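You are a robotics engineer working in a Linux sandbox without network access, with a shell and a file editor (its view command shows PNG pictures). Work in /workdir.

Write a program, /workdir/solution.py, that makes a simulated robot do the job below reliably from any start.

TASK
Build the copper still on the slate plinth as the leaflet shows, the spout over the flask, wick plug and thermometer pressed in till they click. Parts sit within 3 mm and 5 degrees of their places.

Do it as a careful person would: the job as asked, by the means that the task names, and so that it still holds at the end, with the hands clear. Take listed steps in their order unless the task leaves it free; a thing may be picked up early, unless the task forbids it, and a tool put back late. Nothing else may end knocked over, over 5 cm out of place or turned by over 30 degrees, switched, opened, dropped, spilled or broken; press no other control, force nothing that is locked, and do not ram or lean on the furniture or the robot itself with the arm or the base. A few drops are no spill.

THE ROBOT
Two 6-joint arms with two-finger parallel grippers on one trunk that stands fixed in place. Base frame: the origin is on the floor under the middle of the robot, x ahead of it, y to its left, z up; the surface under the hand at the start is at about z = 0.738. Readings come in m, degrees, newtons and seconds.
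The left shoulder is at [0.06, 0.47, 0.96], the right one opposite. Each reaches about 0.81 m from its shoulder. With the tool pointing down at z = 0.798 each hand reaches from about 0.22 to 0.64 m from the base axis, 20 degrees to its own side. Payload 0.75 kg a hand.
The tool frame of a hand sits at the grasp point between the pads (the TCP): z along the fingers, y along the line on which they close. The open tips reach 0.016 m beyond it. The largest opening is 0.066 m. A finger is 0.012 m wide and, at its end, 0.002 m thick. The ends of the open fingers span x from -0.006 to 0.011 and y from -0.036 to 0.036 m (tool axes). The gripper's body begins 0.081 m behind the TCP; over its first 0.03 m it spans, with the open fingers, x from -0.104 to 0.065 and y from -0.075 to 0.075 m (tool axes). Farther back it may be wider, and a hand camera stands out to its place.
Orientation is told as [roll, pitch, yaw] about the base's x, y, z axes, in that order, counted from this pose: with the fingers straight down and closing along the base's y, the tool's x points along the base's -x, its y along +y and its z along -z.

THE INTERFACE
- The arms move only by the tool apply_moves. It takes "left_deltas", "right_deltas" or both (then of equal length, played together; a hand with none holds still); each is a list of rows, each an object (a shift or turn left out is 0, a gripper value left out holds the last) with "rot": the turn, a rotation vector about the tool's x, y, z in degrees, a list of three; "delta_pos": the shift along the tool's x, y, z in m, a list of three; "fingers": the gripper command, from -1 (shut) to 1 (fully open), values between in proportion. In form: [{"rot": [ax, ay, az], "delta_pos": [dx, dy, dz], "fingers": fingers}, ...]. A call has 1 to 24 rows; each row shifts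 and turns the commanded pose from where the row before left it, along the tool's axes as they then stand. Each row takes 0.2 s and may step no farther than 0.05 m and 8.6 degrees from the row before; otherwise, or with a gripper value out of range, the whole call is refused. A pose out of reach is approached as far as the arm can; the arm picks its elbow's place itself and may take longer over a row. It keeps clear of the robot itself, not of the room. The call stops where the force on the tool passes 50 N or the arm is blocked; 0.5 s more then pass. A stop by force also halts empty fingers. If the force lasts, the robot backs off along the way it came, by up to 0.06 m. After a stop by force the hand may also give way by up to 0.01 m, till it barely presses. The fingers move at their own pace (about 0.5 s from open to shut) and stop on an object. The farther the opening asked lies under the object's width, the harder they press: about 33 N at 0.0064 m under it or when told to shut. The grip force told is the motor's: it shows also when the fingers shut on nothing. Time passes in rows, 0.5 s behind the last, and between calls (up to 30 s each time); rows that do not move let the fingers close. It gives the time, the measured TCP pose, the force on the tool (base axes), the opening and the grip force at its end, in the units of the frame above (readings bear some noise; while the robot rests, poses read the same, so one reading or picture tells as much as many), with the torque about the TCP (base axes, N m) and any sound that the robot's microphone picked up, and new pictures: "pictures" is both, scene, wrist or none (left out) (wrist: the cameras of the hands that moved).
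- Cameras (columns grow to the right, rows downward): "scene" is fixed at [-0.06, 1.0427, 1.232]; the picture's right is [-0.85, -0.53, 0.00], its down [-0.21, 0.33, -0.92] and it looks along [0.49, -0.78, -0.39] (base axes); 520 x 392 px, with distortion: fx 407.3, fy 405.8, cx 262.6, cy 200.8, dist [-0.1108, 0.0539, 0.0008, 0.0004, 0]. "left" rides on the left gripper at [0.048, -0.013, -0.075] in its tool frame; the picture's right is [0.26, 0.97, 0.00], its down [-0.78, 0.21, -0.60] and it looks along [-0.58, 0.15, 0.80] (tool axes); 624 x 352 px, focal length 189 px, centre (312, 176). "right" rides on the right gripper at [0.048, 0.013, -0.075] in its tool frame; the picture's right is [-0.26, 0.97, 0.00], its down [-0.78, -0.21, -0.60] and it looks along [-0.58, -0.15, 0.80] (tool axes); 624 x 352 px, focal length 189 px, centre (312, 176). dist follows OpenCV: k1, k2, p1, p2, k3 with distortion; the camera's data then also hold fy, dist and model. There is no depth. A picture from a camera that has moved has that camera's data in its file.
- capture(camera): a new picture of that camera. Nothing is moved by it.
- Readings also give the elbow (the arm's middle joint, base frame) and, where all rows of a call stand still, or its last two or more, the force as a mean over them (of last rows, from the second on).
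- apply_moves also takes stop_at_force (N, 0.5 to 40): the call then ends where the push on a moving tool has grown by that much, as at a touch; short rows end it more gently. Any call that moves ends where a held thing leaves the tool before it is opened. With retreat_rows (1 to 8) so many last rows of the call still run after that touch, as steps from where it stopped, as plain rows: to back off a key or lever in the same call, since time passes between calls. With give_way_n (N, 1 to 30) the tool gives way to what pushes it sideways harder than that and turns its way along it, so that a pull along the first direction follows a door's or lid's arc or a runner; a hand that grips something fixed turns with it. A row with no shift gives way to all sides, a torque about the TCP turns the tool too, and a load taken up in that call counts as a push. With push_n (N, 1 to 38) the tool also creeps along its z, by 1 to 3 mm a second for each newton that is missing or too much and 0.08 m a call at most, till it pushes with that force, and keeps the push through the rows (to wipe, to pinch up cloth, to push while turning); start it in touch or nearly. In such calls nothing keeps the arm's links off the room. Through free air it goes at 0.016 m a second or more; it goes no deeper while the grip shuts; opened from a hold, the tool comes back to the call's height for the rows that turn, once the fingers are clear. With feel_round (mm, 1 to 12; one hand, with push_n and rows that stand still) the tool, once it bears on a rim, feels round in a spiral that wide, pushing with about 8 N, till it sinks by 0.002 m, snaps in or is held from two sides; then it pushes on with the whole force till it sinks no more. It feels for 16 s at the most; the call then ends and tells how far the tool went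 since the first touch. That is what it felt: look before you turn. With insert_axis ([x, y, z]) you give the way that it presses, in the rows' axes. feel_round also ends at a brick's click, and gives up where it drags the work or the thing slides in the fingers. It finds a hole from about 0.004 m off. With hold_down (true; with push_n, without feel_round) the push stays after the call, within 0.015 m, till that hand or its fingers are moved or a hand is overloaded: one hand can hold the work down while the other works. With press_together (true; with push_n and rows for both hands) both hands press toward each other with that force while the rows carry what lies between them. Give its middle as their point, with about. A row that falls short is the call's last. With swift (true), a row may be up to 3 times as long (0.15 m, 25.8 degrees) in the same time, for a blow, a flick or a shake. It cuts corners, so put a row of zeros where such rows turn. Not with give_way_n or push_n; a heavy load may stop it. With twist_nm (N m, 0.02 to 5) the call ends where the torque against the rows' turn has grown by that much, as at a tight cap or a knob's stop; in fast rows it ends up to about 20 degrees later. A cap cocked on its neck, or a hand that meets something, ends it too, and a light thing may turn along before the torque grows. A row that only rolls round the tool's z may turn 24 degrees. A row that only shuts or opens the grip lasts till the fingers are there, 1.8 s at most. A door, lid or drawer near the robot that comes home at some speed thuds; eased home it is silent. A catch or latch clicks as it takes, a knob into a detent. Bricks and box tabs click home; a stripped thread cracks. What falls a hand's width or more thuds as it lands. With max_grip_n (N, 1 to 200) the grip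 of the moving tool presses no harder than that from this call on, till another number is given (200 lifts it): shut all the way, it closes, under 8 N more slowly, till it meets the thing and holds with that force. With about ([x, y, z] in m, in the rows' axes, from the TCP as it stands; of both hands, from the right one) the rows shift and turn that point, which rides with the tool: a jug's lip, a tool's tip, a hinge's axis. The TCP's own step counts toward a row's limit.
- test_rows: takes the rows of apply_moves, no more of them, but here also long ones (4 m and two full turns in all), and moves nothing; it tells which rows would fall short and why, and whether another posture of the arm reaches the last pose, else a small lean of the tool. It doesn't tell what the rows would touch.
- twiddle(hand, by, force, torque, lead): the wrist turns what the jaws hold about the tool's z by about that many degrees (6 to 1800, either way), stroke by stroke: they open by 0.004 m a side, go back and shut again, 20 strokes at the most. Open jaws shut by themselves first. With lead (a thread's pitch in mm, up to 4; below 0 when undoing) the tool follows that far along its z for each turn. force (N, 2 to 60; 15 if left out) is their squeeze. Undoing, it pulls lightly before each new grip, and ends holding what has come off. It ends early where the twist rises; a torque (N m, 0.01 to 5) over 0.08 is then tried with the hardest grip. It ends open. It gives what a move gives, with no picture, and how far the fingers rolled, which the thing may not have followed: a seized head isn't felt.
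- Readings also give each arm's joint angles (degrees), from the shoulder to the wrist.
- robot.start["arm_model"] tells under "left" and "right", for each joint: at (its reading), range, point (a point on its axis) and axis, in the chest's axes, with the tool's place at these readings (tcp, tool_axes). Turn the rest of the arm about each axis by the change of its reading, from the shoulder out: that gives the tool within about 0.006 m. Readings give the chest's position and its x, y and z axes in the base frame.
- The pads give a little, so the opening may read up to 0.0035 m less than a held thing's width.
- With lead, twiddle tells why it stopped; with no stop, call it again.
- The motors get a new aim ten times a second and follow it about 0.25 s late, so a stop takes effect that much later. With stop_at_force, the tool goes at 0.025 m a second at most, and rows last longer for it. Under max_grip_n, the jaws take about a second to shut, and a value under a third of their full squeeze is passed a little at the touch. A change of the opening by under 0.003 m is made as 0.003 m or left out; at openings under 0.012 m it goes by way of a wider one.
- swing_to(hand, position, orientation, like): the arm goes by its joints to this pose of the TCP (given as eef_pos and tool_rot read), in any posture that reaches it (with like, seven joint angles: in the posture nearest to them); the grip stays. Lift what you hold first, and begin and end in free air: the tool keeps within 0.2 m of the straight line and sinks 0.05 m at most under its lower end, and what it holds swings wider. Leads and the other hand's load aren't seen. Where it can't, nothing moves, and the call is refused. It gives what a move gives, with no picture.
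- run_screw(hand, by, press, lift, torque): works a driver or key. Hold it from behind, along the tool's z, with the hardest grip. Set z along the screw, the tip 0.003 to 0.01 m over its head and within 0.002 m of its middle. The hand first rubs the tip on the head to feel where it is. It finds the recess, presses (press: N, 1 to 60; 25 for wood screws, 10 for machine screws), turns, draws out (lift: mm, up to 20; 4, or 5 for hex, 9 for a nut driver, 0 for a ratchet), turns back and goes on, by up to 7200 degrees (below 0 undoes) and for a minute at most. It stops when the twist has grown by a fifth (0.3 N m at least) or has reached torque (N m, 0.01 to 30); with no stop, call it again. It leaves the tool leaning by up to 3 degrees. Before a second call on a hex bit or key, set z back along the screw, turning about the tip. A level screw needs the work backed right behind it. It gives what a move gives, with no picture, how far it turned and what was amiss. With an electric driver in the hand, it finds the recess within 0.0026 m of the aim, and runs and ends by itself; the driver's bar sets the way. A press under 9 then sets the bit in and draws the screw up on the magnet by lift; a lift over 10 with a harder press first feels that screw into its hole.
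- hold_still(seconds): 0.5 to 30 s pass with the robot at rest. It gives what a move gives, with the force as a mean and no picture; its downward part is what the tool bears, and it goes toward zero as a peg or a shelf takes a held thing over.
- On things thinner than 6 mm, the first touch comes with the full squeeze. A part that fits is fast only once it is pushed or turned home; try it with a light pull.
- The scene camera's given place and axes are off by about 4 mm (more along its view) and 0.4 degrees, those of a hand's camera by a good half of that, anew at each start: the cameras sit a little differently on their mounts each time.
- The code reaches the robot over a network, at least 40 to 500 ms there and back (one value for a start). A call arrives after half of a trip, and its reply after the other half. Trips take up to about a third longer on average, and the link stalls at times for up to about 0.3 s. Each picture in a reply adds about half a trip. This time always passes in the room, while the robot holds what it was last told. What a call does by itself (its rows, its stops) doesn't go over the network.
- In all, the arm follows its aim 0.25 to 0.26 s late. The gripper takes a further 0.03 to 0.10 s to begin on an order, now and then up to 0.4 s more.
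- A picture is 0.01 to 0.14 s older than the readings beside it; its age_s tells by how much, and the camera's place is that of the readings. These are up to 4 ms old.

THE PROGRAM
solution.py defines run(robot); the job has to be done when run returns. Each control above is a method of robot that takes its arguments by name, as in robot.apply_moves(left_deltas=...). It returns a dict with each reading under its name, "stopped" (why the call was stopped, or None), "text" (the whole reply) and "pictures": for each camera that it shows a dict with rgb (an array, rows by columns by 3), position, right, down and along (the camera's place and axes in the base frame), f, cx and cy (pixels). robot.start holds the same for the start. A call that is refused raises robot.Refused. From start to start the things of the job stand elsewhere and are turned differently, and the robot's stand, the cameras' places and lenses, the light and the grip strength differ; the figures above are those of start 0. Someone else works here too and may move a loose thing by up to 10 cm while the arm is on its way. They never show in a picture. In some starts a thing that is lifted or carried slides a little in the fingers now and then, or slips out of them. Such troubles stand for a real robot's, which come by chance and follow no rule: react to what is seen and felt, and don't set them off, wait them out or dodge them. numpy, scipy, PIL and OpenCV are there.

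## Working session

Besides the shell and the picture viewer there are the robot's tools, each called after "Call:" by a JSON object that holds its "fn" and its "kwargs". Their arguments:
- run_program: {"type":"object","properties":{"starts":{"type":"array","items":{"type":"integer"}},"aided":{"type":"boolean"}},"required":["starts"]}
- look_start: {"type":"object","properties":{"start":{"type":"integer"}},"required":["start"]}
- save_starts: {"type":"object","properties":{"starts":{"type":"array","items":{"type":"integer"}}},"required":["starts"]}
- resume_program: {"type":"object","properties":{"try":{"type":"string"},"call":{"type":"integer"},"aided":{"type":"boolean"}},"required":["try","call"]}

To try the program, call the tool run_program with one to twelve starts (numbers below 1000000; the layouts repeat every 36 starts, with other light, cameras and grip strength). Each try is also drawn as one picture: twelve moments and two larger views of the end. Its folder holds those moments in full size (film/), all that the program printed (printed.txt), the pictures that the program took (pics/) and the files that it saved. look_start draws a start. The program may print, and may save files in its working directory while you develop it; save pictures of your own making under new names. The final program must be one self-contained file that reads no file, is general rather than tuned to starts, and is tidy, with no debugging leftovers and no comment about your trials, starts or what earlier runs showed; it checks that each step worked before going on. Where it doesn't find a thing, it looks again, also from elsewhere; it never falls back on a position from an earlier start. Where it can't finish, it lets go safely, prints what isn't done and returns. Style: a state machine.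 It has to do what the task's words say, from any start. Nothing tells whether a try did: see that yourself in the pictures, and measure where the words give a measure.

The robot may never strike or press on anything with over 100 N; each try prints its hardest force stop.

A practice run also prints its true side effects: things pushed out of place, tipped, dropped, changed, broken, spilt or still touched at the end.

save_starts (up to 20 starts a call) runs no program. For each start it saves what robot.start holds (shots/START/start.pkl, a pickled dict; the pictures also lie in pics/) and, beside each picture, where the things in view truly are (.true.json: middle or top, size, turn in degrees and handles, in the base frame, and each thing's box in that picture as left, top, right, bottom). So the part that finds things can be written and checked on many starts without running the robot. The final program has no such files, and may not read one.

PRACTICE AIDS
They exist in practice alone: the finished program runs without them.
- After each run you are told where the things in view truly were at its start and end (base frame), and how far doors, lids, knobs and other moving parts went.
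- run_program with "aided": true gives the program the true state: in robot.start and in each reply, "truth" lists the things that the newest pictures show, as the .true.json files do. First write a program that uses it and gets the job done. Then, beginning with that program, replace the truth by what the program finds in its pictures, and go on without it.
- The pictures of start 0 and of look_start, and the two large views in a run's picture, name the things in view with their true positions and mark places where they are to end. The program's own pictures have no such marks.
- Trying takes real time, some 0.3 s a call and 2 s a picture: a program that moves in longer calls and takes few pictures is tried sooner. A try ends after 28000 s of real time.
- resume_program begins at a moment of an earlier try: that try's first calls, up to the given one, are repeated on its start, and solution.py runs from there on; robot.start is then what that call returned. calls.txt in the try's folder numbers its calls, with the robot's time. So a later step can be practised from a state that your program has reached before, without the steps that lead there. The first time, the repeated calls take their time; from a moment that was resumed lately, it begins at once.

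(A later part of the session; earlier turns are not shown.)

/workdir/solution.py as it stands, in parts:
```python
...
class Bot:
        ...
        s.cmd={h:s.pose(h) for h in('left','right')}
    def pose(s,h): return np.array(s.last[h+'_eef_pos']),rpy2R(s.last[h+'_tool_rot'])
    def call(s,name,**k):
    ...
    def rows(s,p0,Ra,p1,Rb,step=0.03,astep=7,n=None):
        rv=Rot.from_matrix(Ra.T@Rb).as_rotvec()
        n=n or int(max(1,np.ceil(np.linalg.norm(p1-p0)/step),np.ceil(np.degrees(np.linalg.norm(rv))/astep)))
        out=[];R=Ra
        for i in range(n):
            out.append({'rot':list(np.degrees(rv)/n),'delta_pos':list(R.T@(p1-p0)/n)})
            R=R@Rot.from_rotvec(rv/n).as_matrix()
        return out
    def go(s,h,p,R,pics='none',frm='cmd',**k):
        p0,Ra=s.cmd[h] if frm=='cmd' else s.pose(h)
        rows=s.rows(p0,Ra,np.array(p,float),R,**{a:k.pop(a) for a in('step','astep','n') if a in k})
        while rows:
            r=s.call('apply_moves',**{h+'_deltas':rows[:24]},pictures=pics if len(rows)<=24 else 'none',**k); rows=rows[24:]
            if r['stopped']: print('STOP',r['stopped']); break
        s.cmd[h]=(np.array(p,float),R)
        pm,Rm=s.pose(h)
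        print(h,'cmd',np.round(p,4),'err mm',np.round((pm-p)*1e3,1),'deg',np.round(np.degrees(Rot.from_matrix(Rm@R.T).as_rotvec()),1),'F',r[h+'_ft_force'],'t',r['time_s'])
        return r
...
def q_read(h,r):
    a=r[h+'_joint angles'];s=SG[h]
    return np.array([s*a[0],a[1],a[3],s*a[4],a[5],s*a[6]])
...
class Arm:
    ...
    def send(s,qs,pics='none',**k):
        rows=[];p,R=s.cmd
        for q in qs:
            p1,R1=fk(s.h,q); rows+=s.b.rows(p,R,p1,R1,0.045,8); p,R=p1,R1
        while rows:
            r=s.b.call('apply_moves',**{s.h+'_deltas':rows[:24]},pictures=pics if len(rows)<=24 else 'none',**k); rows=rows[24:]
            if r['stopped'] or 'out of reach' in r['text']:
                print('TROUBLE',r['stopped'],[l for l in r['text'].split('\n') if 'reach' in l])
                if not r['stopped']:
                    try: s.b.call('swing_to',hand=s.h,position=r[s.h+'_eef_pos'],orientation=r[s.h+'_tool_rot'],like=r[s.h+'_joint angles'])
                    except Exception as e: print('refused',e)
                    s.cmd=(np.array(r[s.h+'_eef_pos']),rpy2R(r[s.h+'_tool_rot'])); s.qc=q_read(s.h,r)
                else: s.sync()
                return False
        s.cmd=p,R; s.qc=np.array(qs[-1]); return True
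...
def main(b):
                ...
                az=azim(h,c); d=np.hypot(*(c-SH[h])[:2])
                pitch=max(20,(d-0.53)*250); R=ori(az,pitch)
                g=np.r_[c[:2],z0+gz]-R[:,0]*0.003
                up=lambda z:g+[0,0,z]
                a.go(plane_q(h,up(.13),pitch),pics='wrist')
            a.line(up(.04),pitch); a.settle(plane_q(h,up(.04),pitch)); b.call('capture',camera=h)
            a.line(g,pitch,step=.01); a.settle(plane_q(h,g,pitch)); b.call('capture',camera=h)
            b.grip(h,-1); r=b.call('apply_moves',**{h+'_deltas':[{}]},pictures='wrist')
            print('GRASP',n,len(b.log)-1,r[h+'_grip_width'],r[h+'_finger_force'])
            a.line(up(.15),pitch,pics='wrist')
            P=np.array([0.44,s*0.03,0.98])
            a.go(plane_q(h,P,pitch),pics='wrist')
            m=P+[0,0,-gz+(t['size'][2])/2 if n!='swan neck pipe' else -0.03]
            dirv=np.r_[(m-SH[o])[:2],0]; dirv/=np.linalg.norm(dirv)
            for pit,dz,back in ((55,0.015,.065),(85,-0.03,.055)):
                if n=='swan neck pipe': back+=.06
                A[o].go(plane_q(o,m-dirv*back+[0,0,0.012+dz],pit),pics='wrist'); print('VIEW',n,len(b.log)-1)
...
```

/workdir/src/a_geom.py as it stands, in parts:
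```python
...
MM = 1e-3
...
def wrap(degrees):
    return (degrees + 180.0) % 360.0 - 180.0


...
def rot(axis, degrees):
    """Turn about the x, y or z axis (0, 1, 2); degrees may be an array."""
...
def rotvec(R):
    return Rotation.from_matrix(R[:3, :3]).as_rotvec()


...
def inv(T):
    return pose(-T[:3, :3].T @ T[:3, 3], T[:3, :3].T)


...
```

View /workdir/v/layouts.png

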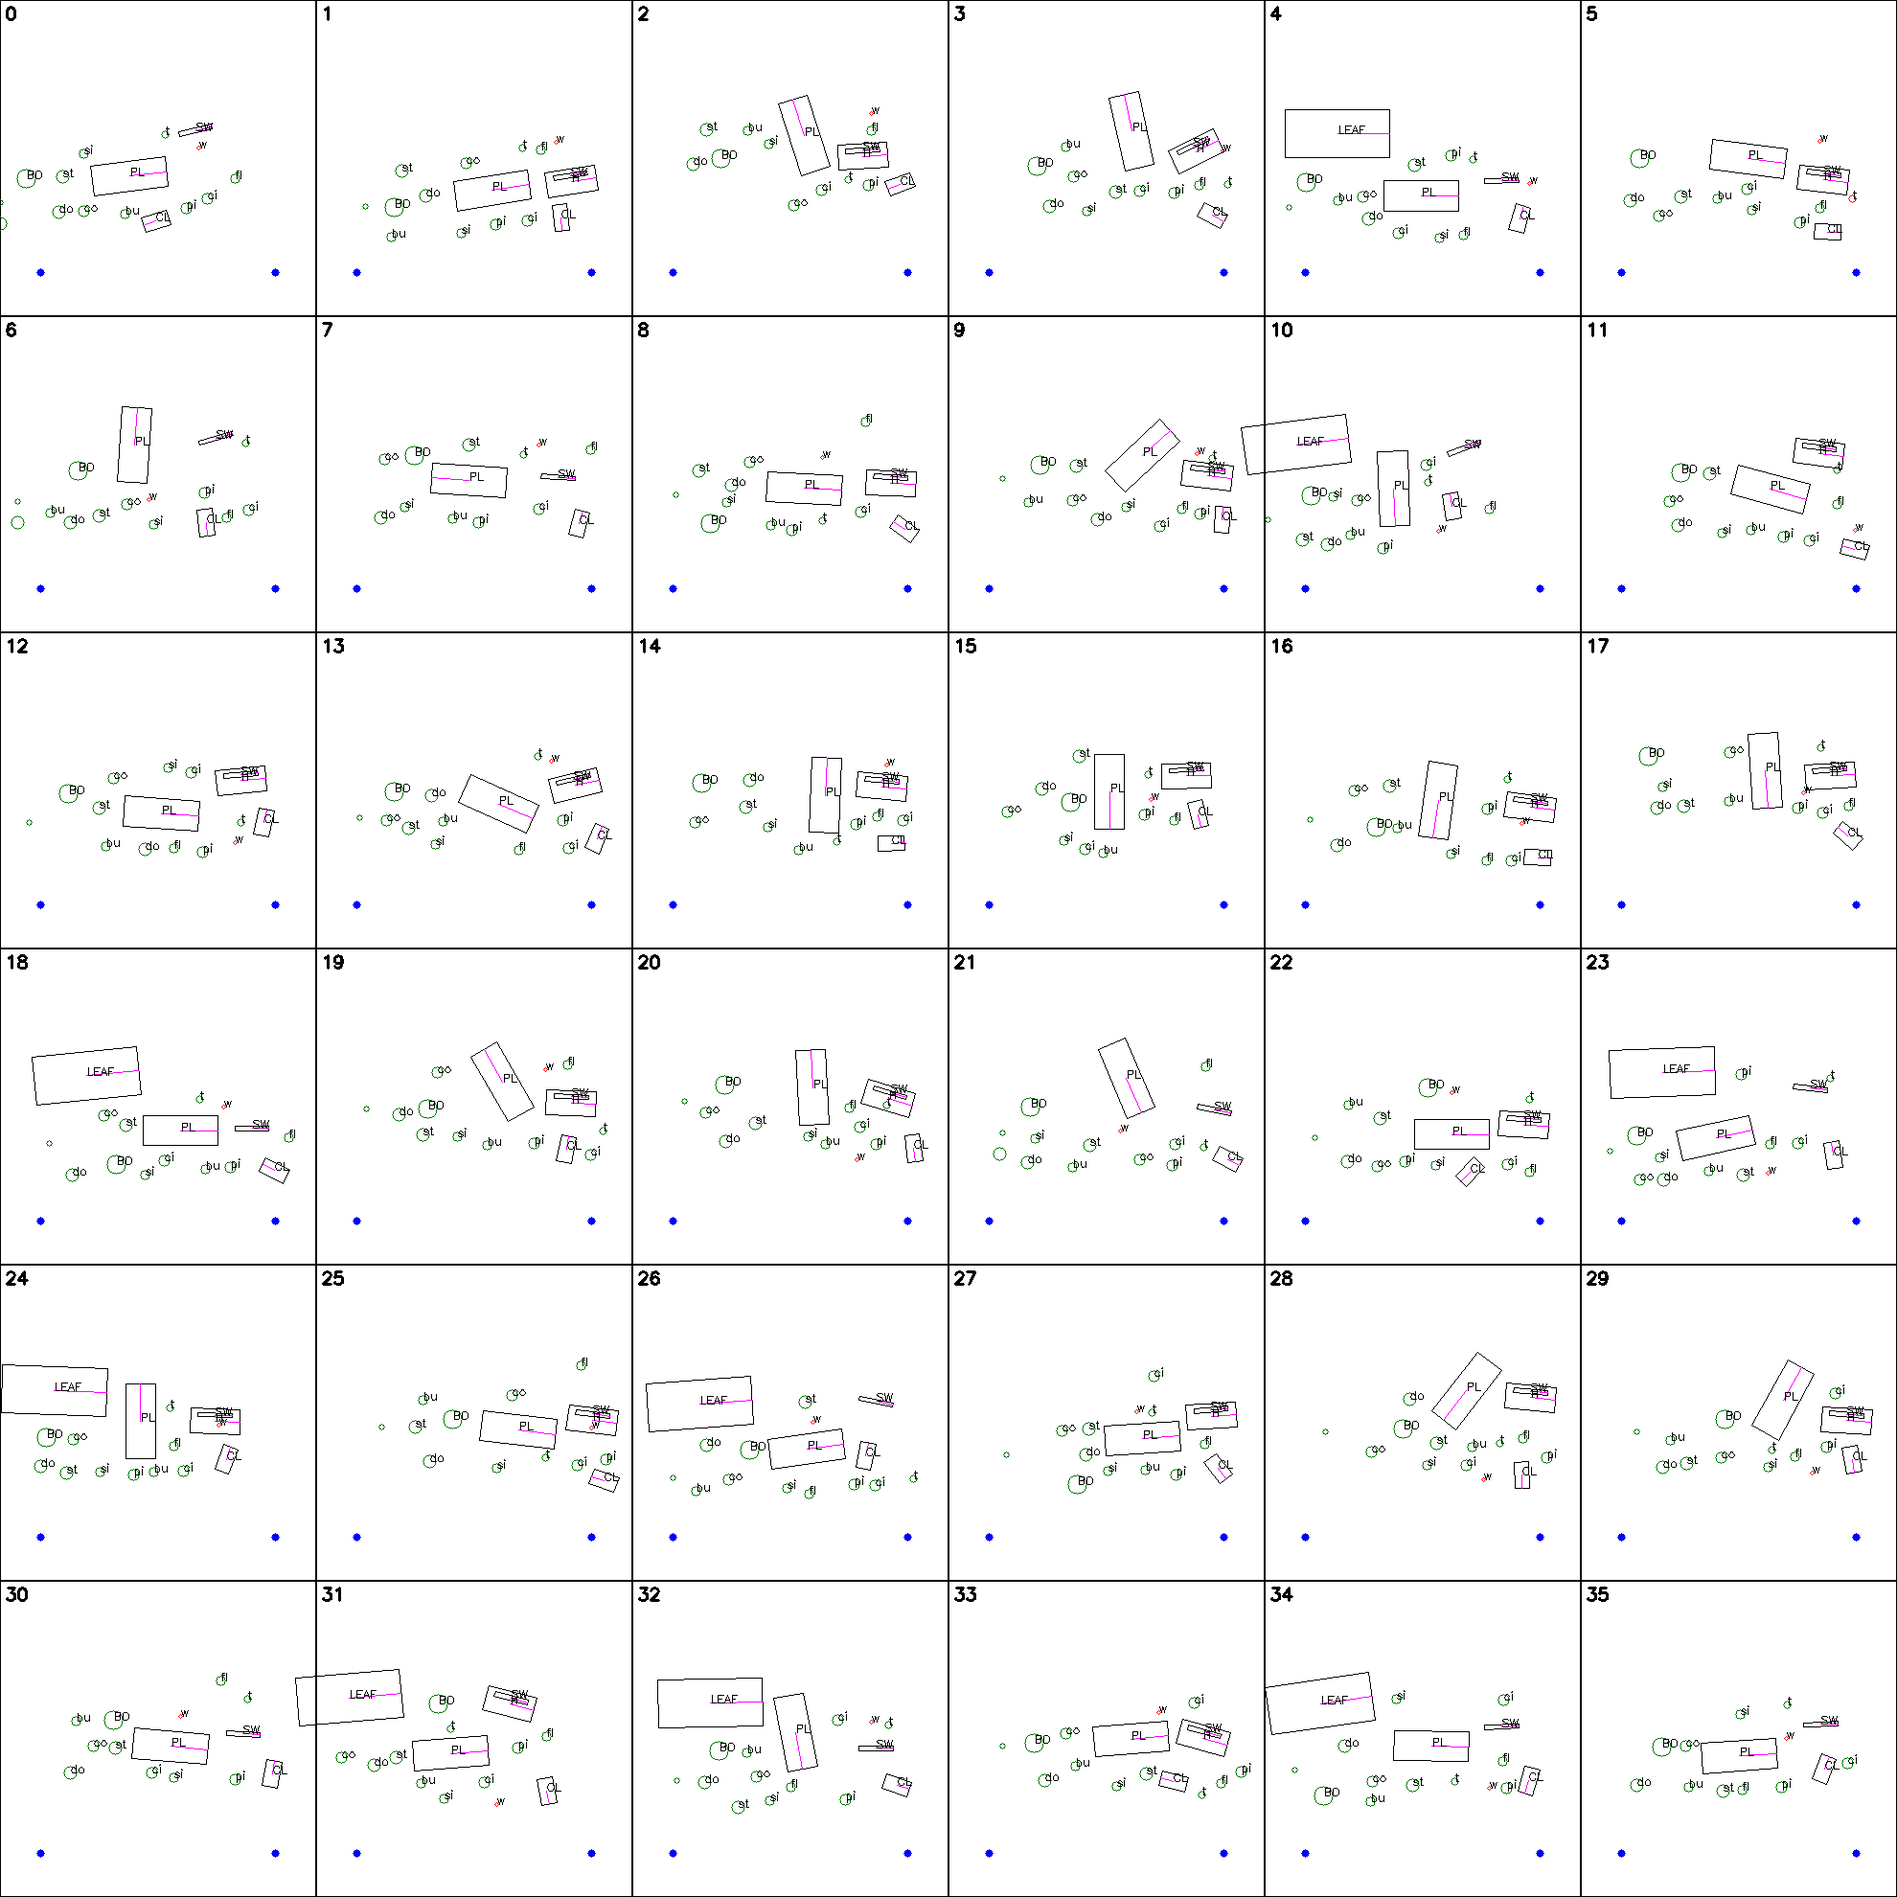

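```bash
cd /workdir && cat > src/f_arm.py <<'E'


# ---------------------------------------------------------------- the arms

SHOULDER = {"left": np.array([0.06, 0.47, 0.96]), "right": np.array([0.06, -0.47, 0.96])}
UPPER_ARM, FOREARM, HAND = np.array([0.06, 0.0, 0.3]), 0.3, 0.1998
Q_LOW = np.array([-120.0, -60.0, 22.0, -168.0, -98.0, -168.0])
Q_HIGH = np.array([120.0, 66.0, 165.0, 168.0, 118.0, 168.0])
WIDEST = 0.066


def links(hand, q):
    """Elbow, wrist, tool pose and joint axes for joint angles q (degrees, any leading shape)."""
    waist = rot(2, q[..., 0])
    fore = waist @ rot(1, q[..., 1] + q[..., 2])
    rolled = fore @ rot(2, q[..., 3])
    R = rolled @ rot(1, q[..., 4]) @ rot(2, q[..., 5])
    elbow = SHOULDER[hand] + waist @ rot(1, q[..., 1]) @ UPPER_ARM
    wrist = elbow + FOREARM * fore[..., 2]
    T = np.zeros(q.shape[:-1] + (4, 4))
    T[..., :3, :3], T[..., :3, 3], T[..., 3, 3] = R, wrist + HAND * R[..., 2], 1.0
    axes = np.stack([waist[..., 2], waist[..., 1], waist[..., 1], fore[..., 2], rolled[..., 1], R[..., 2]], -2)
    return elbow, wrist, T, axes


def forward(hand, q):
    return links(hand, q)[2]


def jacobian(hand, q, point=None):
    """Shift of a point on the tool (the TCP if none) and turn of the tool, per degree of each joint."""
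    elbow, wrist, T, axes = links(hand, q)
    levers = (T[:3, 3] if point is None else point) - np.array([SHOULDER[hand]] * 2 + [elbow] + [wrist] * 3)
    return np.vstack([np.cross(axes, levers).T, axes.T]) * math.radians(1)


def inverse(hand, T):
    """Joint angles for tool poses, for both ways of the wrist (axis -2); nan where out of reach."""
    R = T[..., :3, :3]
    w = T[..., :3, 3] - HAND * R[..., 2] - SHOULDER[hand]
    d, upper = np.linalg.norm(w, axis=-1), np.linalg.norm(UPPER_ARM)
    waist = np.degrees(np.arctan2(w[..., 1], w[..., 0]))
    lean = np.arctan2(np.hypot(w[..., 0], w[..., 1]), w[..., 2])
    with np.errstate(invalid="ignore"):
        shoulder = lean - np.arccos((upper ** 2 + d * d - FOREARM ** 2) / (2 * upper * d))
        fore = np.degrees(lean + np.arccos((FOREARM ** 2 + d * d - upper ** 2) / (2 * FOREARM * d)))
    shoulder = np.degrees(shoulder - math.atan2(UPPER_ARM[0], UPPER_ARM[2]))
    M = np.swapaxes(rot(2, waist) @ rot(1, fore), -1, -2) @ R
    first = np.degrees(np.arctan2(M[..., 1, 2], M[..., 0, 2]))
    bend = np.degrees(np.arccos(np.clip(M[..., 2, 2], -1, 1)))
    last = np.degrees(np.arctan2(M[..., 2, 1], -M[..., 2, 0]))
    return np.stack([np.stack([waist, shoulder, fore - shoulder, wrap(first + flip), side * bend, wrap(last + flip)], -1)
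                     for side, flip in ((1, 0), (-1, 180))], -2)


def within_limits(q):
    return ((q > Q_LOW) & (q < Q_HIGH)).all(-1)


class Trouble(Exception):
    """A step did not work."""


class Arm:
    """One arm, driven by its joints. They are soft and stick, so the command has to lead them."""

    def __init__(self, robot, hand):
        self.robot, self.hand = robot, hand
        self.lead = np.array([[0.2, 0.5, 0.6, 0.4, 0.4, 0.4], [-0.2, -1.3, -0.6, -0.4, -0.4, -0.4]])
        self.way = np.zeros(6)
        self.read(robot.start)
        self.aim = self.q.copy()

    def read(self, reply):
        """Takes in the readings; the joint angles are sharpened by the finer reading of the TCP."""
        self.opening = reply[self.hand + "_grip_width"]
        self.force = np.array(reply[self.hand + "_ft_force"])
        angles, side = reply[self.hand + "_joint angles"], -1 if self.hand == "left" else 1
        q = np.array(angles)[[0, 1, 3, 4, 5, 6]] * [side, 1, 1, side, 1, side]
        R = Rotation.from_euler("xyz", reply[self.hand + "_tool_rot"], degrees=True).as_matrix() * [-1, 1, -1]
        T = forward(self.hand, q)
        weight = np.repeat([1 / (0.05 * MM), 1 / math.radians(0.05)], 3)
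        J = jacobian(self.hand, q) * weight[:, None]
        miss = np.r_[reply[self.hand + "_eef_pos"] - T[:3, 3], rotvec(R @ T[:3, :3].T)] * weight
        self.q = q + np.linalg.solve(J.T @ J + np.eye(6) / 0.05 ** 2, J.T @ miss)

    def rows(self, aims, pace):
        """Rows that take the command from the present aim through the given ones."""
        rows, q0 = [], self.aim
        for q1 in aims:
            rough = forward(self.hand, np.linspace(q0, q1, 12))
            length = np.linalg.norm(np.diff(rough[:, :3, 3], axis=0), axis=1).max() * 11
            angle = max(np.linalg.norm(rotvec(a[:3, :3].T @ b[:3, :3])) for a, b in zip(rough, rough[1:])) * 11
            count = math.ceil(max(length / 0.045, math.degrees(angle) / 8, np.abs(q1 - q0).max() / 9, 1e-3) / pace)
            qs = np.linspace(q0, q1, count + 1)
            Ts = forward(self.hand, qs)
            for q, a, b in zip(qs[1:], Ts, Ts[1:]):
                step = inv(a) @ b
                rows.append((q, {"delta_pos": step[:3, 3].tolist(), "rot": np.degrees(rotvec(step)).tolist()}))
            q0 = q1
        return rows

    def command(self, aims, pace=1.0):
        """Sends the command through the aims; gives the text of the replies."""
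        rows, text = self.rows(aims, pace), ""
        for i in range(0, len(rows), 24):
            batch = rows[i:i + 24]
            reply = self.robot.apply_moves(**{self.hand + "_deltas": [row for _, row in batch]})
            self.read(reply)
            self.aim = batch[-1][0]
            text += reply["text"]
            if reply["stopped"] or "out of reach" in reply["text"]:
                self.aim, self.way = self.q.copy(), np.zeros(6)
                raise Trouble(f"the {self.hand} arm fell short ({reply['stopped'] or 'out of reach'})")
        return text

    def follow(self, path, pace=1.0, learn=True):
        """Moves the joints through the path, each command leading its joint by what it needs."""
        aims, aim, way = [], self.aim, self.way.copy()
        q = start = self.q
        for target in path:
            moving = np.abs(target - q) > 0.02
            way = np.where(moving, np.sign(target - q), way)
            aim = np.where(moving, target + np.where(way > 0, *self.lead), aim)
            q = np.where(moving, target, q)
            aims.append(aim)
        text = self.command(aims, pace)
        if learn:
            self.learn(start, way)
        return text

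    def learn(self, start, way):
        lead = self.aim - self.q
        for j in np.flatnonzero(way):
            k = int(way[j] < 0)
            if abs(self.q[j] - start[j]) > 0.06 or (lead[j] - self.lead[k, j]) * way[j] > 0:
                self.lead[k, j] = lead[j]
        self.way = way
E
cat > exp/logbot.py <<'E'


class Logged:
    def __init__(s, robot):
        s.r = robot; s.start = robot.start; s.Refused = robot.Refused; s.log = [('start', None, robot.start)]; s.notes = []
    def __getattr__(s, name):
        def f(**k):
            r = getattr(s.r, name)(**k); s.log.append((name, k, r)); return r
        return f
    def save(s):
        import pickle
        pickle.dump(s.log, open('log.pkl', 'wb')); pickle.dump(s.notes, open('notes.pkl', 'wb'))
np.set_printoptions(precision=2, suppress=True, linewidth=170)
E
cat > exp/e5.py <<'E'
def run(robot):
    R=Logged(robot)
    try: main(R)
    finally: R.save()
def main(R):
    rng=np.random.default_rng(1)
    A={h:Arm(R,h) for h in SHOULDER}
    for h,a in A.items(): a.follow([np.array([0,-10,100,0,60,0.])])
    for h,a in A.items():
        s=-1 if h=='left' else 1
        for q in ([35*s,25,70,0,50,0],[30*s,40,45,50*s,35,-40*s],[20*s,-5,115,-20,50,30]):
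            q=np.array(q,float); a.follow([q]); R.notes.append((h,'big',a.aim.copy(),a.q.copy(),len(R.log)-1))
            for j in range(5):
                way=rng.choice([-1,1],6)
                for st in ([3.5,.1,.1,.2,.05,.05,.4,.1] if j%2==0 else [-2,-.15,-.15,-.15,-.3,-.3,-.3]):
                    if j%2==0: w=way
                    a.command([a.aim+w*st]); R.notes.append((h,st,a.aim.copy(),a.q.copy(),len(R.log)-1))
                if j==3: break
        r=R.log[-1][2]; print(r['text'])
        r=R.swing_to(hand=h,position=r[h+'_eef_pos'],orientation=r[h+'_tool_rot'],like=r[h+'_joint angles']); q0=a.q.copy(); a.read(r); print(r['text'][:300],a.q-q0); a.aim=q0
        for st in (3,-3): a.command([a.aim+st]); print(a.aim-a.q)
        a.follow([np.array([0,-10,100,0,60,0.])])
E
cat src/a_geom.py src/f_arm.py exp/logbot.py exp/e5.py > solution.py
```

```text
(no output)
```

Call:
{"fn": "run_program", "kwargs": {"starts": [30]}}

```text
start 30: the program ran to its end; ended at 170 s after 196 calls; force stops 0; side effects: none; picture: runs/011_start30/film.png
truly, at the start (base frame, m): slate plinth middle [0.489, -0.05, 0.75], turned -95.0 degrees; brass burner middle [0.59, 0.327, 0.751], turned 154.0 degrees; black stove ring middle [0.481, 0.172, 0.766], turned 177.0 degrees; copper boiler middle [0.593, 0.18, 0.777], turned -30.0 degrees; brass sieve middle [0.365, -0.062, 0.754], turned 3.0 degrees; copper column middle [0.489, 0.26, 0.762], turned 51.0 degrees; onion dome middle [0.382, 0.352, 0.769], turned -137.0 degrees; wooden pillar middle [0.354, -0.311, 0.778], turned 152.0 degrees; copper cooler middle [0.38, -0.458, 0.778], turned -10.0 degrees; cooling coil middle [0.382, 0.024, 0.784], turned -6.0 degrees; receiving flask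 middle [0.752, -0.253, 0.768], turned -158.0 degrees; swan neck pipe middle [0.539, -0.342, 0.79], turned -93.0 degrees; wick plug middle [0.608, -0.091, 0.746], turned 17.0 degrees; round thermometer middle [0.679, -0.361, 0.75], turned 79.0 degrees
truly, at the end (base frame, m): slate plinth middle [0.489, -0.05, 0.75], turned -95.0 degrees; brass burner middle [0.59, 0.327, 0.751], turned 154.0 degrees; black stove ring middle [0.481, 0.172, 0.766], turned 177.0 degrees; copper boiler middle [0.593, 0.18, 0.777], turned -30.0 degrees; brass sieve middle [0.365, -0.062, 0.754], turned 3.0 degrees; copper column middle [0.489, 0.26, 0.762], turned 51.0 degrees; onion dome middle [0.382, 0.352, 0.769], turned -137.0 degrees; wooden pillar middle [0.354, -0.311, 0.778], turned 152.0 degrees; copper cooler middle [0.38, -0.458, 0.778], turned -10.0 degrees; cooling coil middle [0.382, 0.024, 0.784], turned -6.0 degrees; receiving flask middle [0.752, -0.253, 0.768], turned -158.0 degrees; swan neck pipe middle [0.539, -0.342, 0.79], turned -93.0 degrees; wick plug middle [0.608, -0.091, 0.746], turned 17.0 degrees; round thermometer middle [0.679, -0.361, 0.75], turned 79.0 degrees; knurled spindle middle [0.502, 0.47, 0.787], turned -93.0 degrees; brass spacer middle [0.506, 0.545, 0.767], turned -93.0 degrees
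time_s: 82.2
left_eef_pos: [0.4249, 0.2816, 0.9835]
left_tool_rot: [-6.0, -27.1, -40.5]
left_ft_force: [4.3, -1.4, -1.2]
left_moment: [-0.1, -0.1, 0.06]
left_grip_width: 0.0661
left_finger_force: 0.2
left_joint angles: [20.2, -2.2, 0.0, 112.1, 20.0, 48.3, -32.3]
left_elbow: [0.1051, 0.454, 1.2619]
right_eef_pos: [0.4639, -0.4738, 1.0931]
right_tool_rot: [0.4, -30.1, -0.1]
right_ft_force: [4.6, -0.5, 2.2]
right_moment: [0.02, 0.13, -0.02]
right_grip_width: 0.0661
right_finger_force: 0.1
right_joint angles: [-1.0, -10.5, 0.0, 100.5, 1.0, 60.0, -1.3]
right_elbow: [0.0641, -0.47, 1.2659]
left joints allow a turn about the tool's z of: [140.0, -200.0]
chest position: [0.0001, -0.0, 0.96]
chest axes: [[1.0, 0.0, 0.0], [0.0, 1.0, 0.0], [0.0, 0.0, 1.0]]
time_s: 83.0
left_eef_pos: [0.4242, 0.282, 0.9819]
left_tool_rot: [-6.0, -26.9, -40.5]
left_ft_force: [-0.1, -0.1, 1.2]
left_moment: [-0.02, -0.04, 0.03]
left_grip_width: 0.0661
left_finger_force: 0.0
left_joint angles: [20.2, -2.2, 0.0, 112.2, 19.9, 48.3, -32.2]
left_elbow: [0.1048, 0.453, 1.262]
r [-0.02  0.07  0.17  0.11 -0.01 -0.08]
[ 0.34 -0.06 -0.22 -0.15  0.32  0.47]
[-0.09 -1.2  -0.89 -0.38 -0.56 -0.19]
time_s: 165.6
left_eef_pos: [0.4621, 0.4707, 1.0817]
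left_tool_rot: [0.5, -28.5, -0.5]
left_ft_force: [-0.1, -0.2, -2.3]
left_moment: [-0.06, -0.1, 0.0]
left_grip_width: 0.0661
left_finger_force: 0.2
left_joint angles: [0.1, -9.9, 0.0, 101.5, -0.3, 60.0, -0.3]
left_elbow: [0.0672, 0.47, 1.2662]
right_eef_pos: [0.4189, -0.3991, 0.9826]
right_tool_rot: [-7.5, -23.4, -1.1]
right_ft_force: [-2.9, -0.9, 0.3]
right_moment: [-0.05, 0.09, -0.05]
right_grip_width: 0.0661
right_finger_force: 0.1
right_joint angles: [19.3, -8.4, 0.0, 118.1, -19.1, 52.3, 31.3]
right_elbow: [0.074, -0.4648, 1.2649]
right joints allow a turn about the tool's z of: [140.0, -200.0]
chest position: [0.0001, -0.0, 0.96]
chest axes: [[1.0, 0.0, 0.0], [0.0, 1.0, 0.0], [0.0, 0.0, 1.0]]
time_s: 166.4
left_eef_pos: [0.4621, 0.4707, 1.0817]
left_tool_rot: [0.5, -28.5, -0.5]
left_ft_force: [0.7, -0.4, -2.8]
left_moment: [-0.06, -0.08, 0.01]
left_grip_width: 0.0661
left_finger_force: 0.1
left_joint angles: [0.1, -9.9, 0.0, 101.5, -0.3, 60.0, -0.3]
left_elbow: [0.0672, 0.47, 1.2662]
rig [-0.02  0.24  0.02  0.13 -0.02 -0.18]
[ 0.44 -0.22  0.08 -0.02  0.52  0.6 ]
[-0.1  -1.26 -0.7  -0.12 -0.46 -0.02]
```

```bash
cd /workdir && cat > t6.py <<'E'
import pickle,numpy as np,sys
exec(open('src/a_geom.py').read()); exec(open('src/f_arm.py').read())
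np.set_printoptions(precision=2,suppress=True,linewidth=170,floatmode='fixed',sign=' ')
N=pickle.load(open('runs/011_start30/notes.pkl','rb')); L=pickle.load(open('runs/011_start30/log.pkl','rb'))
for (h0,s0,a0,q0,i0),(h,s,a,q,i) in list(zip(N,N[1:]))[:62]:
    print('%5s'%s,'dq/dir',(q-q0)*np.sign(a-a0),'lead',a-q)
X=[];Y=[]
for h,s,a,q,i in N:
    r=L[i][2]; J=jacobian(h,q)/np.radians(1); Y.append(J.T@np.r_[r[h+'_ft_force'],r[h+'_moment']]); X.append(a-q)
X,Y=np.array(X),np.array(Y)
for sl in (slice(0,len(X)//2),slice(len(X)//2,None)):
  for j in range(6):
    p=np.polyfit(X[sl,j],Y[sl,j],1); print(j,p,np.std(Y[sl,j]-np.polyval(p,X[sl,j])).round(3))
E
python t6.py
```

```text
  3.5 dq/dir [ 3.62  3.87  2.13  3.80  3.48  3.81] lead [ 0.02  0.07  0.64  0.41 -0.30 -0.27]
  0.1 dq/dir [ 0.01  0.20 -0.04  0.19 -0.26  0.21] lead [-0.07 -0.03  0.78  0.32 -0.66 -0.17]
  0.1 dq/dir [-0.01  0.08  0.15  0.03  0.38  0.07] lead [-0.19 -0.01  0.73  0.39 -0.38 -0.20]
  0.2 dq/dir [ 0.19  0.03  0.53  0.21  0.57  0.41] lead [-0.20  0.16  0.40  0.38 -0.01  0.01]
 0.05 dq/dir [ 0.04  0.00  0.15  0.06  0.14 -0.00] lead [-0.21  0.21  0.30  0.37  0.08 -0.04]
 0.05 dq/dir [-0.00  0.03  0.10  0.01  0.08 -0.32] lead [-0.26  0.23  0.25  0.42  0.12 -0.41]
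  0.4 dq/dir [ 0.58  0.53  0.15  0.84  0.07  0.92] lead [-0.08  0.10  0.50 -0.03 -0.21  0.11]
  0.1 dq/dir [ 0.09 -0.02  0.18  0.17  0.13  0.20] lead [-0.09  0.22  0.42 -0.09 -0.19  0.21]
   -2 dq/dir [ 2.10  0.24  1.33  2.10  1.99  2.41] lead [-0.18 -1.54 -0.25  0.01 -0.17 -0.20]
-0.15 dq/dir [ 0.02  0.13  0.01  0.30 -0.02  0.07] lead [-0.05 -1.56 -0.39  0.16 -0.00 -0.12]
-0.15 dq/dir [ 0.01  0.01  0.49  0.10  0.44  0.19] lead [ 0.09 -1.70 -0.06  0.11 -0.30 -0.16]
-0.15 dq/dir [ 0.11  0.12  0.32  0.08  0.47  0.13] lead [ 0.13 -1.73  0.11  0.04 -0.62 -0.15]
 -0.3 dq/dir [ 0.18  0.60  0.03  0.12  0.10  0.08] lead [ 0.25 -1.43 -0.16 -0.14 -0.41  0.07]
 -0.3 dq/dir [ 0.53  0.05  0.52  0.56  0.25  0.31] lead [ 0.02 -1.68  0.06  0.12 -0.36  0.06]
 -0.3 dq/dir [ 0.23  0.46  0.02  0.19  0.17  0.32] lead [ 0.09 -1.52 -0.22  0.01 -0.23  0.05]
  3.5 dq/dir [ 3.34  1.51  3.09  3.71  3.32  3.66] lead [-0.07  0.47 -0.63  0.22 -0.05 -0.12]
  0.1 dq/dir [-0.00  0.16  0.25  0.03  0.36  0.01] lead [-0.17  0.41 -0.48  0.15 -0.31 -0.02]
  0.1 dq/dir [ 0.04  0.19  0.25 -0.01  0.21  0.30] lead [-0.24  0.32 -0.32  0.05 -0.43 -0.23]
  0.2 dq/dir [ 0.30  0.18  0.20 -0.01  0.11 -0.19] lead [-0.13  0.34 -0.32 -0.16 -0.34  0.16]
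 0.05 dq/dir [ 0.10  0.19  0.18  0.02  0.01 -0.13] lead [-0.08  0.20 -0.19 -0.19 -0.30  0.34]
 0.05 dq/dir [-0.00  0.16  0.21 -0.01  0.20  0.32] lead [-0.13  0.09 -0.04 -0.26 -0.45  0.08]
  0.4 dq/dir [ 0.51  0.47  0.61  0.54  0.49  0.49] lead [-0.03  0.02  0.18 -0.12 -0.53 -0.01]
  0.1 dq/dir [-0.01  0.13  0.06  0.05 -0.03  0.02] lead [-0.13 -0.01  0.13 -0.16 -0.41  0.07]
   -2 dq/dir [ 1.88  0.43  1.35  1.43  1.56  1.58] lead [-0.01 -1.59  0.78  0.41 -0.85 -0.36]
-0.15 dq/dir [ 0.03  0.40  0.66  0.59  0.75  0.64] lead [ 0.11 -1.34  0.27 -0.03 -0.25  0.13]
-0.15 dq/dir [ 0.05 -0.01  0.01 -0.01  0.00 -0.12] lead [ 0.21 -1.50  0.42  0.13 -0.40 -0.14]
-0.15 dq/dir [ 0.33  0.16  0.03  0.01  0.18  0.08] lead [ 0.02 -1.48  0.54  0.27 -0.37 -0.20]
 -0.3 dq/dir [ 0.24  0.41  0.76  0.18  0.70  0.13] lead [ 0.08 -1.38  0.07  0.40  0.03 -0.37]
 -0.3 dq/dir [ 0.33  0.06  0.08  0.33 -0.10  0.38] lead [ 0.05 -1.62  0.29  0.37 -0.36 -0.30]
 -0.3 dq/dir [ 0.28  0.25  0.01  0.18  0.09  0.12] lead [ 0.07 -1.67  0.58  0.49 -0.57 -0.48]
  big dq/dir [  7.44  11.08  25.07  49.82  14.75  38.61] lead [-0.27 -0.10  0.53 -1.06 -0.95  0.81]
  3.5 dq/dir [ 3.44  1.27  3.86  2.53  3.70  3.10] lead [-0.21 -2.33  0.89 -0.10 -0.75  0.41]
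  0.1 dq/dir [ 0.01  0.06  0.11  0.11  0.11  0.09] lead [-0.12 -2.37  0.90 -0.11 -0.74  0.40]
  0.1 dq/dir [-0.01  0.03  0.30  0.57 -0.01  0.53] lead [-0.01 -2.44  1.11 -0.58 -0.85  0.83]
  0.2 dq/dir [ 0.34  0.26  0.05 -0.19  0.01 -0.09] lead [-0.15 -2.38  0.96 -0.19 -1.04  0.54]
 0.05 dq/dir [ 0.03  0.24  0.00 -0.09  0.38 -0.12] lead [-0.13 -2.19  0.91 -0.05 -0.71  0.37]
 0.05 dq/dir [ 0.05  0.00  0.02 -0.01 -0.01 -0.00] lead [-0.13 -2.24  0.88  0.01 -0.77  0.32]
  0.4 dq/dir [ 0.52  0.38  0.78  1.01 -0.03  1.39] lead [-0.25 -2.26  1.26 -0.60 -1.20  1.31]
  0.1 dq/dir [ 0.03  0.13  0.07  0.48  0.26  0.20] lead [-0.18 -2.23  1.24 -0.98 -1.04  1.41]
   -2 dq/dir [ 2.06 -0.28  3.53  3.60  0.93  3.90] lead [-0.12  0.05 -0.30  0.62  0.03 -0.49]
-0.15 dq/dir [-0.00  0.03 -0.06 -0.29  0.20 -0.35] lead [-0.27  0.18 -0.08  0.19 -0.02  0.02]
-0.15 dq/dir [ 0.16  0.51 -0.06 -0.15  0.43 -0.05] lead [-0.26 -0.19  0.13 -0.11 -0.29  0.21]
-0.15 dq/dir [ 0.08  0.21 -0.01  0.15  0.24  0.20] lead [-0.33 -0.25  0.29 -0.11 -0.38  0.16]
 -0.3 dq/dir [ 0.43  0.19  0.02 -0.00  0.27 -0.14] lead [-0.20 -0.14  0.57 -0.42 -0.35  0.60]
 -0.3 dq/dir [ 0.28  0.24  0.27  0.48  0.08  0.42] lead [-0.22 -0.08  0.61 -0.23 -0.13  0.48]
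 -0.3 dq/dir [ 0.23  0.31  0.23  1.02  0.32  1.08] lead [-0.29 -0.09  0.68  0.49 -0.15 -0.30]
  3.5 dq/dir [ 3.69  1.56  3.32  3.38  2.97  3.63] lead [-0.49 -2.03  0.86  0.37 -0.68 -0.43]
  0.1 dq/dir [-0.07  0.02  0.05 -0.70  0.12 -0.99] lead [-0.32 -2.11  0.91 -0.43 -0.67  0.66]
  0.1 dq/dir [-0.02  0.19  0.05 -0.10  0.02 -0.05] lead [-0.20 -2.02  0.96 -0.63 -0.75  0.81]
  0.2 dq/dir [ 0.00  0.26  0.25  0.28  0.28  0.13] lead [-0.00 -1.96  0.91 -0.55 -0.67  0.87]
 0.05 dq/dir [ 0.14  0.04  0.03  0.02  0.01  0.00] lead [-0.09 -1.97  0.93 -0.58 -0.71  0.92]
 0.05 dq/dir [ 0.02 -0.02 -0.05 -0.10 -0.10 -0.20] lead [-0.06 -2.05  1.03 -0.73 -0.86  1.17]
  0.4 dq/dir [ 0.43  0.57  0.47  0.56  0.63  0.73] lead [-0.09 -1.88  0.96 -0.57 -0.63  0.84]
  0.1 dq/dir [ 0.06  0.07  0.10 -0.16  0.08 -0.34] lead [-0.05 -1.91  0.96 -0.83 -0.66  1.28]
   -2 dq/dir [ 1.95  1.01  2.72  2.28  2.21  2.20] lead [-0.11 -0.92  1.68 -1.11 -0.87  1.49]
-0.15 dq/dir [ 0.03 -0.01 -0.02  0.15 -0.00  0.26] lead [-0.23 -0.76  1.51 -1.11 -0.72  1.60]
-0.15 dq/dir [ 0.18 -0.09 -0.14  0.07 -0.08 -0.05] lead [-0.20 -0.52  1.22 -1.03 -0.49  1.39]
-0.15 dq/dir [ 0.04  0.03  0.05 -0.41  0.19 -0.42] lead [-0.31 -0.40  1.12 -0.47 -0.53  0.82]
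 -0.3 dq/dir [ 0.41  0.16  0.02  0.33  0.16  0.29] lead [-0.20 -0.26  0.84 -0.50 -0.38  0.81]
 -0.3 dq/dir [ 0.28  0.29  0.00  0.40  0.32  0.29] lead [-0.21 -0.25  0.54 -0.60 -0.41  0.80]
 -0.3 dq/dir [ 0.18  0.11  0.03 -0.11  0.14 -0.17] lead [-0.33 -0.05  0.27 -0.19 -0.24  0.33]
  big dq/dir [  7.30  42.89  70.06  30.48  17.77   9.79] lead [ 0.20 -0.83  0.74  0.44 -0.03  0.04]
0 [ 0.31  0.09] 0.414
1 [-0.56 -0.11] 0.569
2 [-0.65  0.27] 0.98
3 [-0.04  0.03] 0.093
4 [-0.42 -0.14] 0.731
5 [-0.00  0.00] 0.035
0 [ 0.11 -0.03] 0.467
1 [-0.68 -0.03] 0.59
2 [-1.36 -0.05] 0.808
3 [-0.04 -0.04] 0.098
4 [-0.56 -0.12] 0.694
5 [ 0.00 -0.00] 0.027
```

```bash
cd /workdir && cat > t6.py <<'E'
import pickle,numpy as np,sys
exec(open('src/a_geom.py').read()); exec(open('src/f_arm.py').read())
np.set_printoptions(precision=2,suppress=True,linewidth=190,floatmode='fixed',sign=' ')
N=pickle.load(open('runs/011_start30/notes.pkl','rb')); L=pickle.load(open('runs/011_start30/log.pkl','rb'))
for (h0,s0,a0,q0,i0),(h,s,a,q,i) in list(zip(N,N[1:]))[:46]:
    r=L[i][2]; J=jacobian(h,q); tau=J.T@np.r_[r[h+'_ft_force'],r[h+'_moment']]/np.radians(1)
    d=J@(a-a0); m=J@(q-q0); k=np.r_[[1e3]*3,[57.3]*3]
    print('%5s'%s,''.join('+' if x>0 else '-' for x in a-a0),'cmd',(d*k)[:3],'miss',(m-d)*k,'tau',tau,len(L[i][1][h+'_deltas']), (q-np.array(r[h+'_joint angles'])[[0,1,3,4,5,6]]*[-1,1,1,-1,1,-1]).round(2).__abs__().max())
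E
python t6.py
```

```text
  3.5 -+++-- cmd [-19.55 -20.59 -53.94] miss [ 3.95 -3.75  5.70 -0.52 -0.85  0.09] tau [-0.76 -0.51 -0.05 -0.25  0.06 -0.06] 2 0.07
  0.1 -+++-- cmd [-0.56 -0.58 -1.54] miss [ 0.35  1.30 -0.76  0.23  0.23  0.19] tau [-0.06 -0.59 -0.14 -0.06  0.13 -0.04] 1 0.07
  0.1 -+++-- cmd [-0.57 -0.58 -1.54] miss [ 1.08  0.37  0.34 -0.20 -0.16  0.08] tau [ 0.06 -1.59 -1.14  0.00 -0.29 -0.03] 1 0.09
  0.2 -+++-- cmd [-1.15 -1.16 -3.07] miss [-0.16  0.17  0.18 -0.23 -0.11  0.16] tau [ 0.25 -1.13 -0.88  0.02 -0.25 -0.06] 1 0.1
 0.05 -+++-- cmd [-0.29 -0.29 -0.77] miss [-0.02  0.20 -0.03  0.00 -0.05 -0.04] tau [ 0.27 -1.15 -0.96 -0.01 -0.28 -0.07] 1 0.06
 0.05 -+++-- cmd [-0.29 -0.29 -0.77] miss [ 0.18  0.39 -0.03  0.12 -0.09 -0.25] tau [ 0.02 -0.83 -0.19  0.00  0.12  0.00] 1 0.05
  0.4 -+++-- cmd [-2.40 -2.26 -6.12] miss [-0.41 -0.63 -0.16  0.25  0.03  0.19] tau [-0.54 -0.80 -0.18 -0.17  0.08 -0.02] 1 0.1
  0.1 -+++-- cmd [-0.60 -0.56 -1.53] miss [-0.00  0.36  0.73 -0.04 -0.06  0.08] tau [ 0.30 -1.74 -1.44  0.03 -0.46 -0.07] 1 0.12
   -2 +---++ cmd [ 11.12  11.58  30.77] miss [ -1.71   2.25 -22.96   1.57   1.87  -0.23] tau [ 0.07  1.77  0.85  0.07  0.06  0.05] 1 0.06
-0.15 +---++ cmd [ 0.83  0.87  2.31] miss [-1.12 -1.37 -0.91 -0.16  0.11 -0.04] tau [ 0.18  1.15  0.70  0.05  0.10  0.02] 1 0.09
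-0.15 +---++ cmd [ 0.82  0.88  2.31] miss [-0.43 -1.37  0.38  0.11  0.03 -0.17] tau [ 0.04  1.12  0.42  0.05 -0.09  0.04] 1 0.1
-0.15 +---++ cmd [ 0.81  0.88  2.31] miss [-0.32  0.02  0.29  0.16  0.10 -0.02] tau [-0.02  1.59  0.70 -0.04 -0.05 -0.02] 1 0.12
 -0.3 +---++ cmd [ 1.57  1.79  4.63] miss [-0.90 -0.37  1.66 -0.10 -0.23  0.02] tau [ 0.52  1.02 -0.10  0.18 -0.36  0.04] 1 0.12
 -0.3 +---++ cmd [ 1.53  1.82  4.65] miss [ 1.86  0.79 -1.03 -0.21  0.13  0.26] tau [ 0.02  1.73  0.83  0.05  0.01  0.05] 1 0.09
 -0.3 +---++ cmd [ 1.49  1.84  4.65] miss [-0.81  0.08 -0.05  0.09 -0.08 -0.10] tau [-0.15  0.93 -0.12 -0.00 -0.38  0.03] 1 0.07
  3.5 -+--++ cmd [-27.16 -37.85 -18.16] miss [-0.59  1.89 18.30 -1.22 -1.27  0.05] tau [-0.35  0.28  1.73 -0.03  1.23  0.04] 2 0.12
  0.1 -+--++ cmd [-0.78 -1.08 -0.52] miss [ 0.65  1.10  0.02  0.12  0.11  0.17] tau [ 0.10 -0.04  1.42 -0.02  1.15 -0.02] 1 0.06
  0.1 -+--++ cmd [-0.78 -1.08 -0.52] miss [ 0.80  0.57 -0.08  0.19 -0.10 -0.13] tau [ 0.02  0.86  1.98  0.05  1.20  0.02] 1 0.07
  0.2 -+--++ cmd [-1.58 -2.15 -1.04] miss [-0.13 -0.55  0.34 -0.06 -0.08  0.21] tau [-0.04 -0.18  1.22 -0.01  1.02  0.01] 1 0.09
 0.05 -+--++ cmd [-0.40 -0.54 -0.26] miss [ 0.20 -0.76 -0.54 -0.06  0.02  0.10] tau [ 0.12  0.70  1.77  0.01  1.13 -0.03] 1 0.1
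 0.05 -+--++ cmd [-0.40 -0.54 -0.26] miss [ 0.58  0.45 -0.34  0.21 -0.05 -0.19] tau [ 0.62  0.47  1.92  0.26  1.28  0.03] 1 0.09
  0.4 -+--++ cmd [-3.25 -4.27 -2.08] miss [-0.60 -1.51  0.58 -0.11  0.02 -0.17] tau [ 0.03  0.92  2.08  0.12  1.26  0.06] 1 0.07
  0.1 -+--++ cmd [-0.81 -1.07 -0.52] miss [ 0.99  0.78 -0.38 -0.03 -0.04  0.18] tau [-0.12  0.20  1.44  0.03  1.04  0.00] 1 0.04
   -2 +-++-- cmd [ 15.24  21.83  10.56] miss [ -0.67  -3.10 -12.80   0.58   1.28  -0.41] tau [ 0.40  0.42 -1.29  0.03 -1.11 -0.04] 1 0.07
-0.15 +-++-- cmd [ 1.13  1.64  0.80] miss [-0.16  0.06  0.12 -0.07 -0.38  0.24] tau [ 0.02 -0.30 -2.07 -0.01 -1.43  0.01] 1 0.06
-0.15 +-++-- cmd [ 1.13  1.64  0.80] miss [-0.83 -1.25 -0.89  0.08  0.14 -0.31] tau [ 0.35 -0.01 -1.64  0.10 -1.27  0.03] 1 0.05
-0.15 +-++-- cmd [ 1.12  1.65  0.80] miss [ 1.38  0.87  1.01 -0.18 -0.06  0.14] tau [ 0.11 -0.36 -1.96  0.06 -1.36  0.02] 1 0.06
 -0.3 +-++-- cmd [ 2.20  3.30  1.59] miss [-1.03 -0.39 -1.40 -0.05 -0.01 -0.18] tau [-0.25  0.11 -1.70 -0.08 -1.31  0.00] 1 0.03
 -0.3 +-++-- cmd [ 2.17  3.31  1.59] miss [ 0.02  0.50 -1.70  0.24  0.34  0.09] tau [ 0.02  0.23 -0.99 -0.05 -0.79 -0.05] 1 0.08
 -0.3 +-++-- cmd [ 2.15  3.32  1.60] miss [ 0.03 -0.72  1.11 -0.03 -0.01 -0.16] tau [ 0.46  0.51 -0.76  0.06 -0.76 -0.05] 1 0.03
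  big ++---+ cmd [  94.55    5.45  158.44] miss [-0.97  6.91 15.81  0.06 -0.85  0.60] tau [-0.75  0.01  1.07  0.11  1.10  0.03] 6 0.07
  3.5 +--+-- cmd [ 21.90  51.01  75.99] miss [  6.52  -5.03 -22.94   0.16   1.68  -0.18] tau [-0.32  1.76  0.70  0.05  0.01 -0.04] 3 0.12
  0.1 +--+-- cmd [ 0.62  1.46  2.17] miss [-0.44 -0.95 -0.37  0.02  0.01 -0.08] tau [ 0.70  0.96  0.31  0.15 -0.29  0.01] 1 0.08
  0.1 +--+-- cmd [ 0.61  1.46  2.18] miss [-0.41 -0.86 -0.08  0.13  0.06 -0.01] tau [ 0.59  1.37  0.40  0.18 -0.25  0.03] 1 0.11
  0.2 +--+-- cmd [ 1.18  2.94  4.35] miss [ 0.02  0.85 -0.44 -0.04  0.14 -0.13] tau [ 0.11  1.39  0.62  0.15 -0.02  0.02] 1 0.12
 0.05 +--+-- cmd [ 0.29  0.74  1.09] miss [-0.19  0.36  2.91 -0.22 -0.37  0.15] tau [ 0.98  1.43  0.17  0.21 -0.54  0.05] 1 0.12
 0.05 +--+-- cmd [ 0.29  0.74  1.09] miss [ 0.00 -0.23 -0.89  0.04  0.09 -0.07] tau [ 0.74  1.33  0.24  0.15 -0.43  0.02] 1 0.11
  0.4 +--+-- cmd [ 2.09  5.98  8.73] miss [ 0.26  1.39  1.06 -0.08  0.39  0.12] tau [ 0.13  1.39  0.89  0.10  0.16 -0.05] 1 0.09
  0.1 +--+-- cmd [ 0.51  1.50  2.19] miss [ 0.08 -0.09  0.13  0.19 -0.19  0.14] tau [ 0.58  1.81  0.66  0.14 -0.24 -0.04] 1 0.06
   -2 -++-++ cmd [-13.28 -28.63 -42.94] miss [-6.34  2.98 20.01 -1.05 -1.95  0.07] tau [ 0.39  0.13 -0.06  0.05 -0.21  0.02] 2 0.11
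-0.15 -++-++ cmd [-1.00 -2.14 -3.22] miss [ 0.86  2.18  2.60 -0.06 -0.09  0.30] tau [-0.20 -0.48 -0.06 -0.01  0.19  0.02] 1 0.08
-0.15 -++-++ cmd [-1.04 -2.13 -3.22] miss [ 0.62 -0.77 -3.78  0.33  0.29 -0.12] tau [-0.64 -0.34  0.78 -0.01  0.89 -0.03] 1 0.07
-0.15 -++-++ cmd [-1.06 -2.12 -3.21] miss [ 0.45  0.52  0.42  0.02 -0.09 -0.01] tau [-0.50 -0.44  0.28  0.04  0.48  0.05] 1 0.06
 -0.3 -++-++ cmd [-2.18 -4.21 -6.42] miss [-0.94 -0.78  3.32 -0.20 -0.16  0.04] tau [-0.69 -0.68 -0.06 -0.06  0.34  0.03] 1 0.07
 -0.3 -++-++ cmd [-2.25 -4.17 -6.41] miss [ 0.41  0.41  1.71 -0.22 -0.20  0.13] tau [-0.01 -0.74 -0.55 -0.03 -0.17  0.06] 1 0.03
 -0.3 -++-++ cmd [-2.33 -4.14 -6.38] miss [-0.10 -0.06  1.51 -0.21 -0.32 -0.23] tau [-0.20 -0.88 -0.57 -0.08 -0.15  0.03] 1 0.05
```

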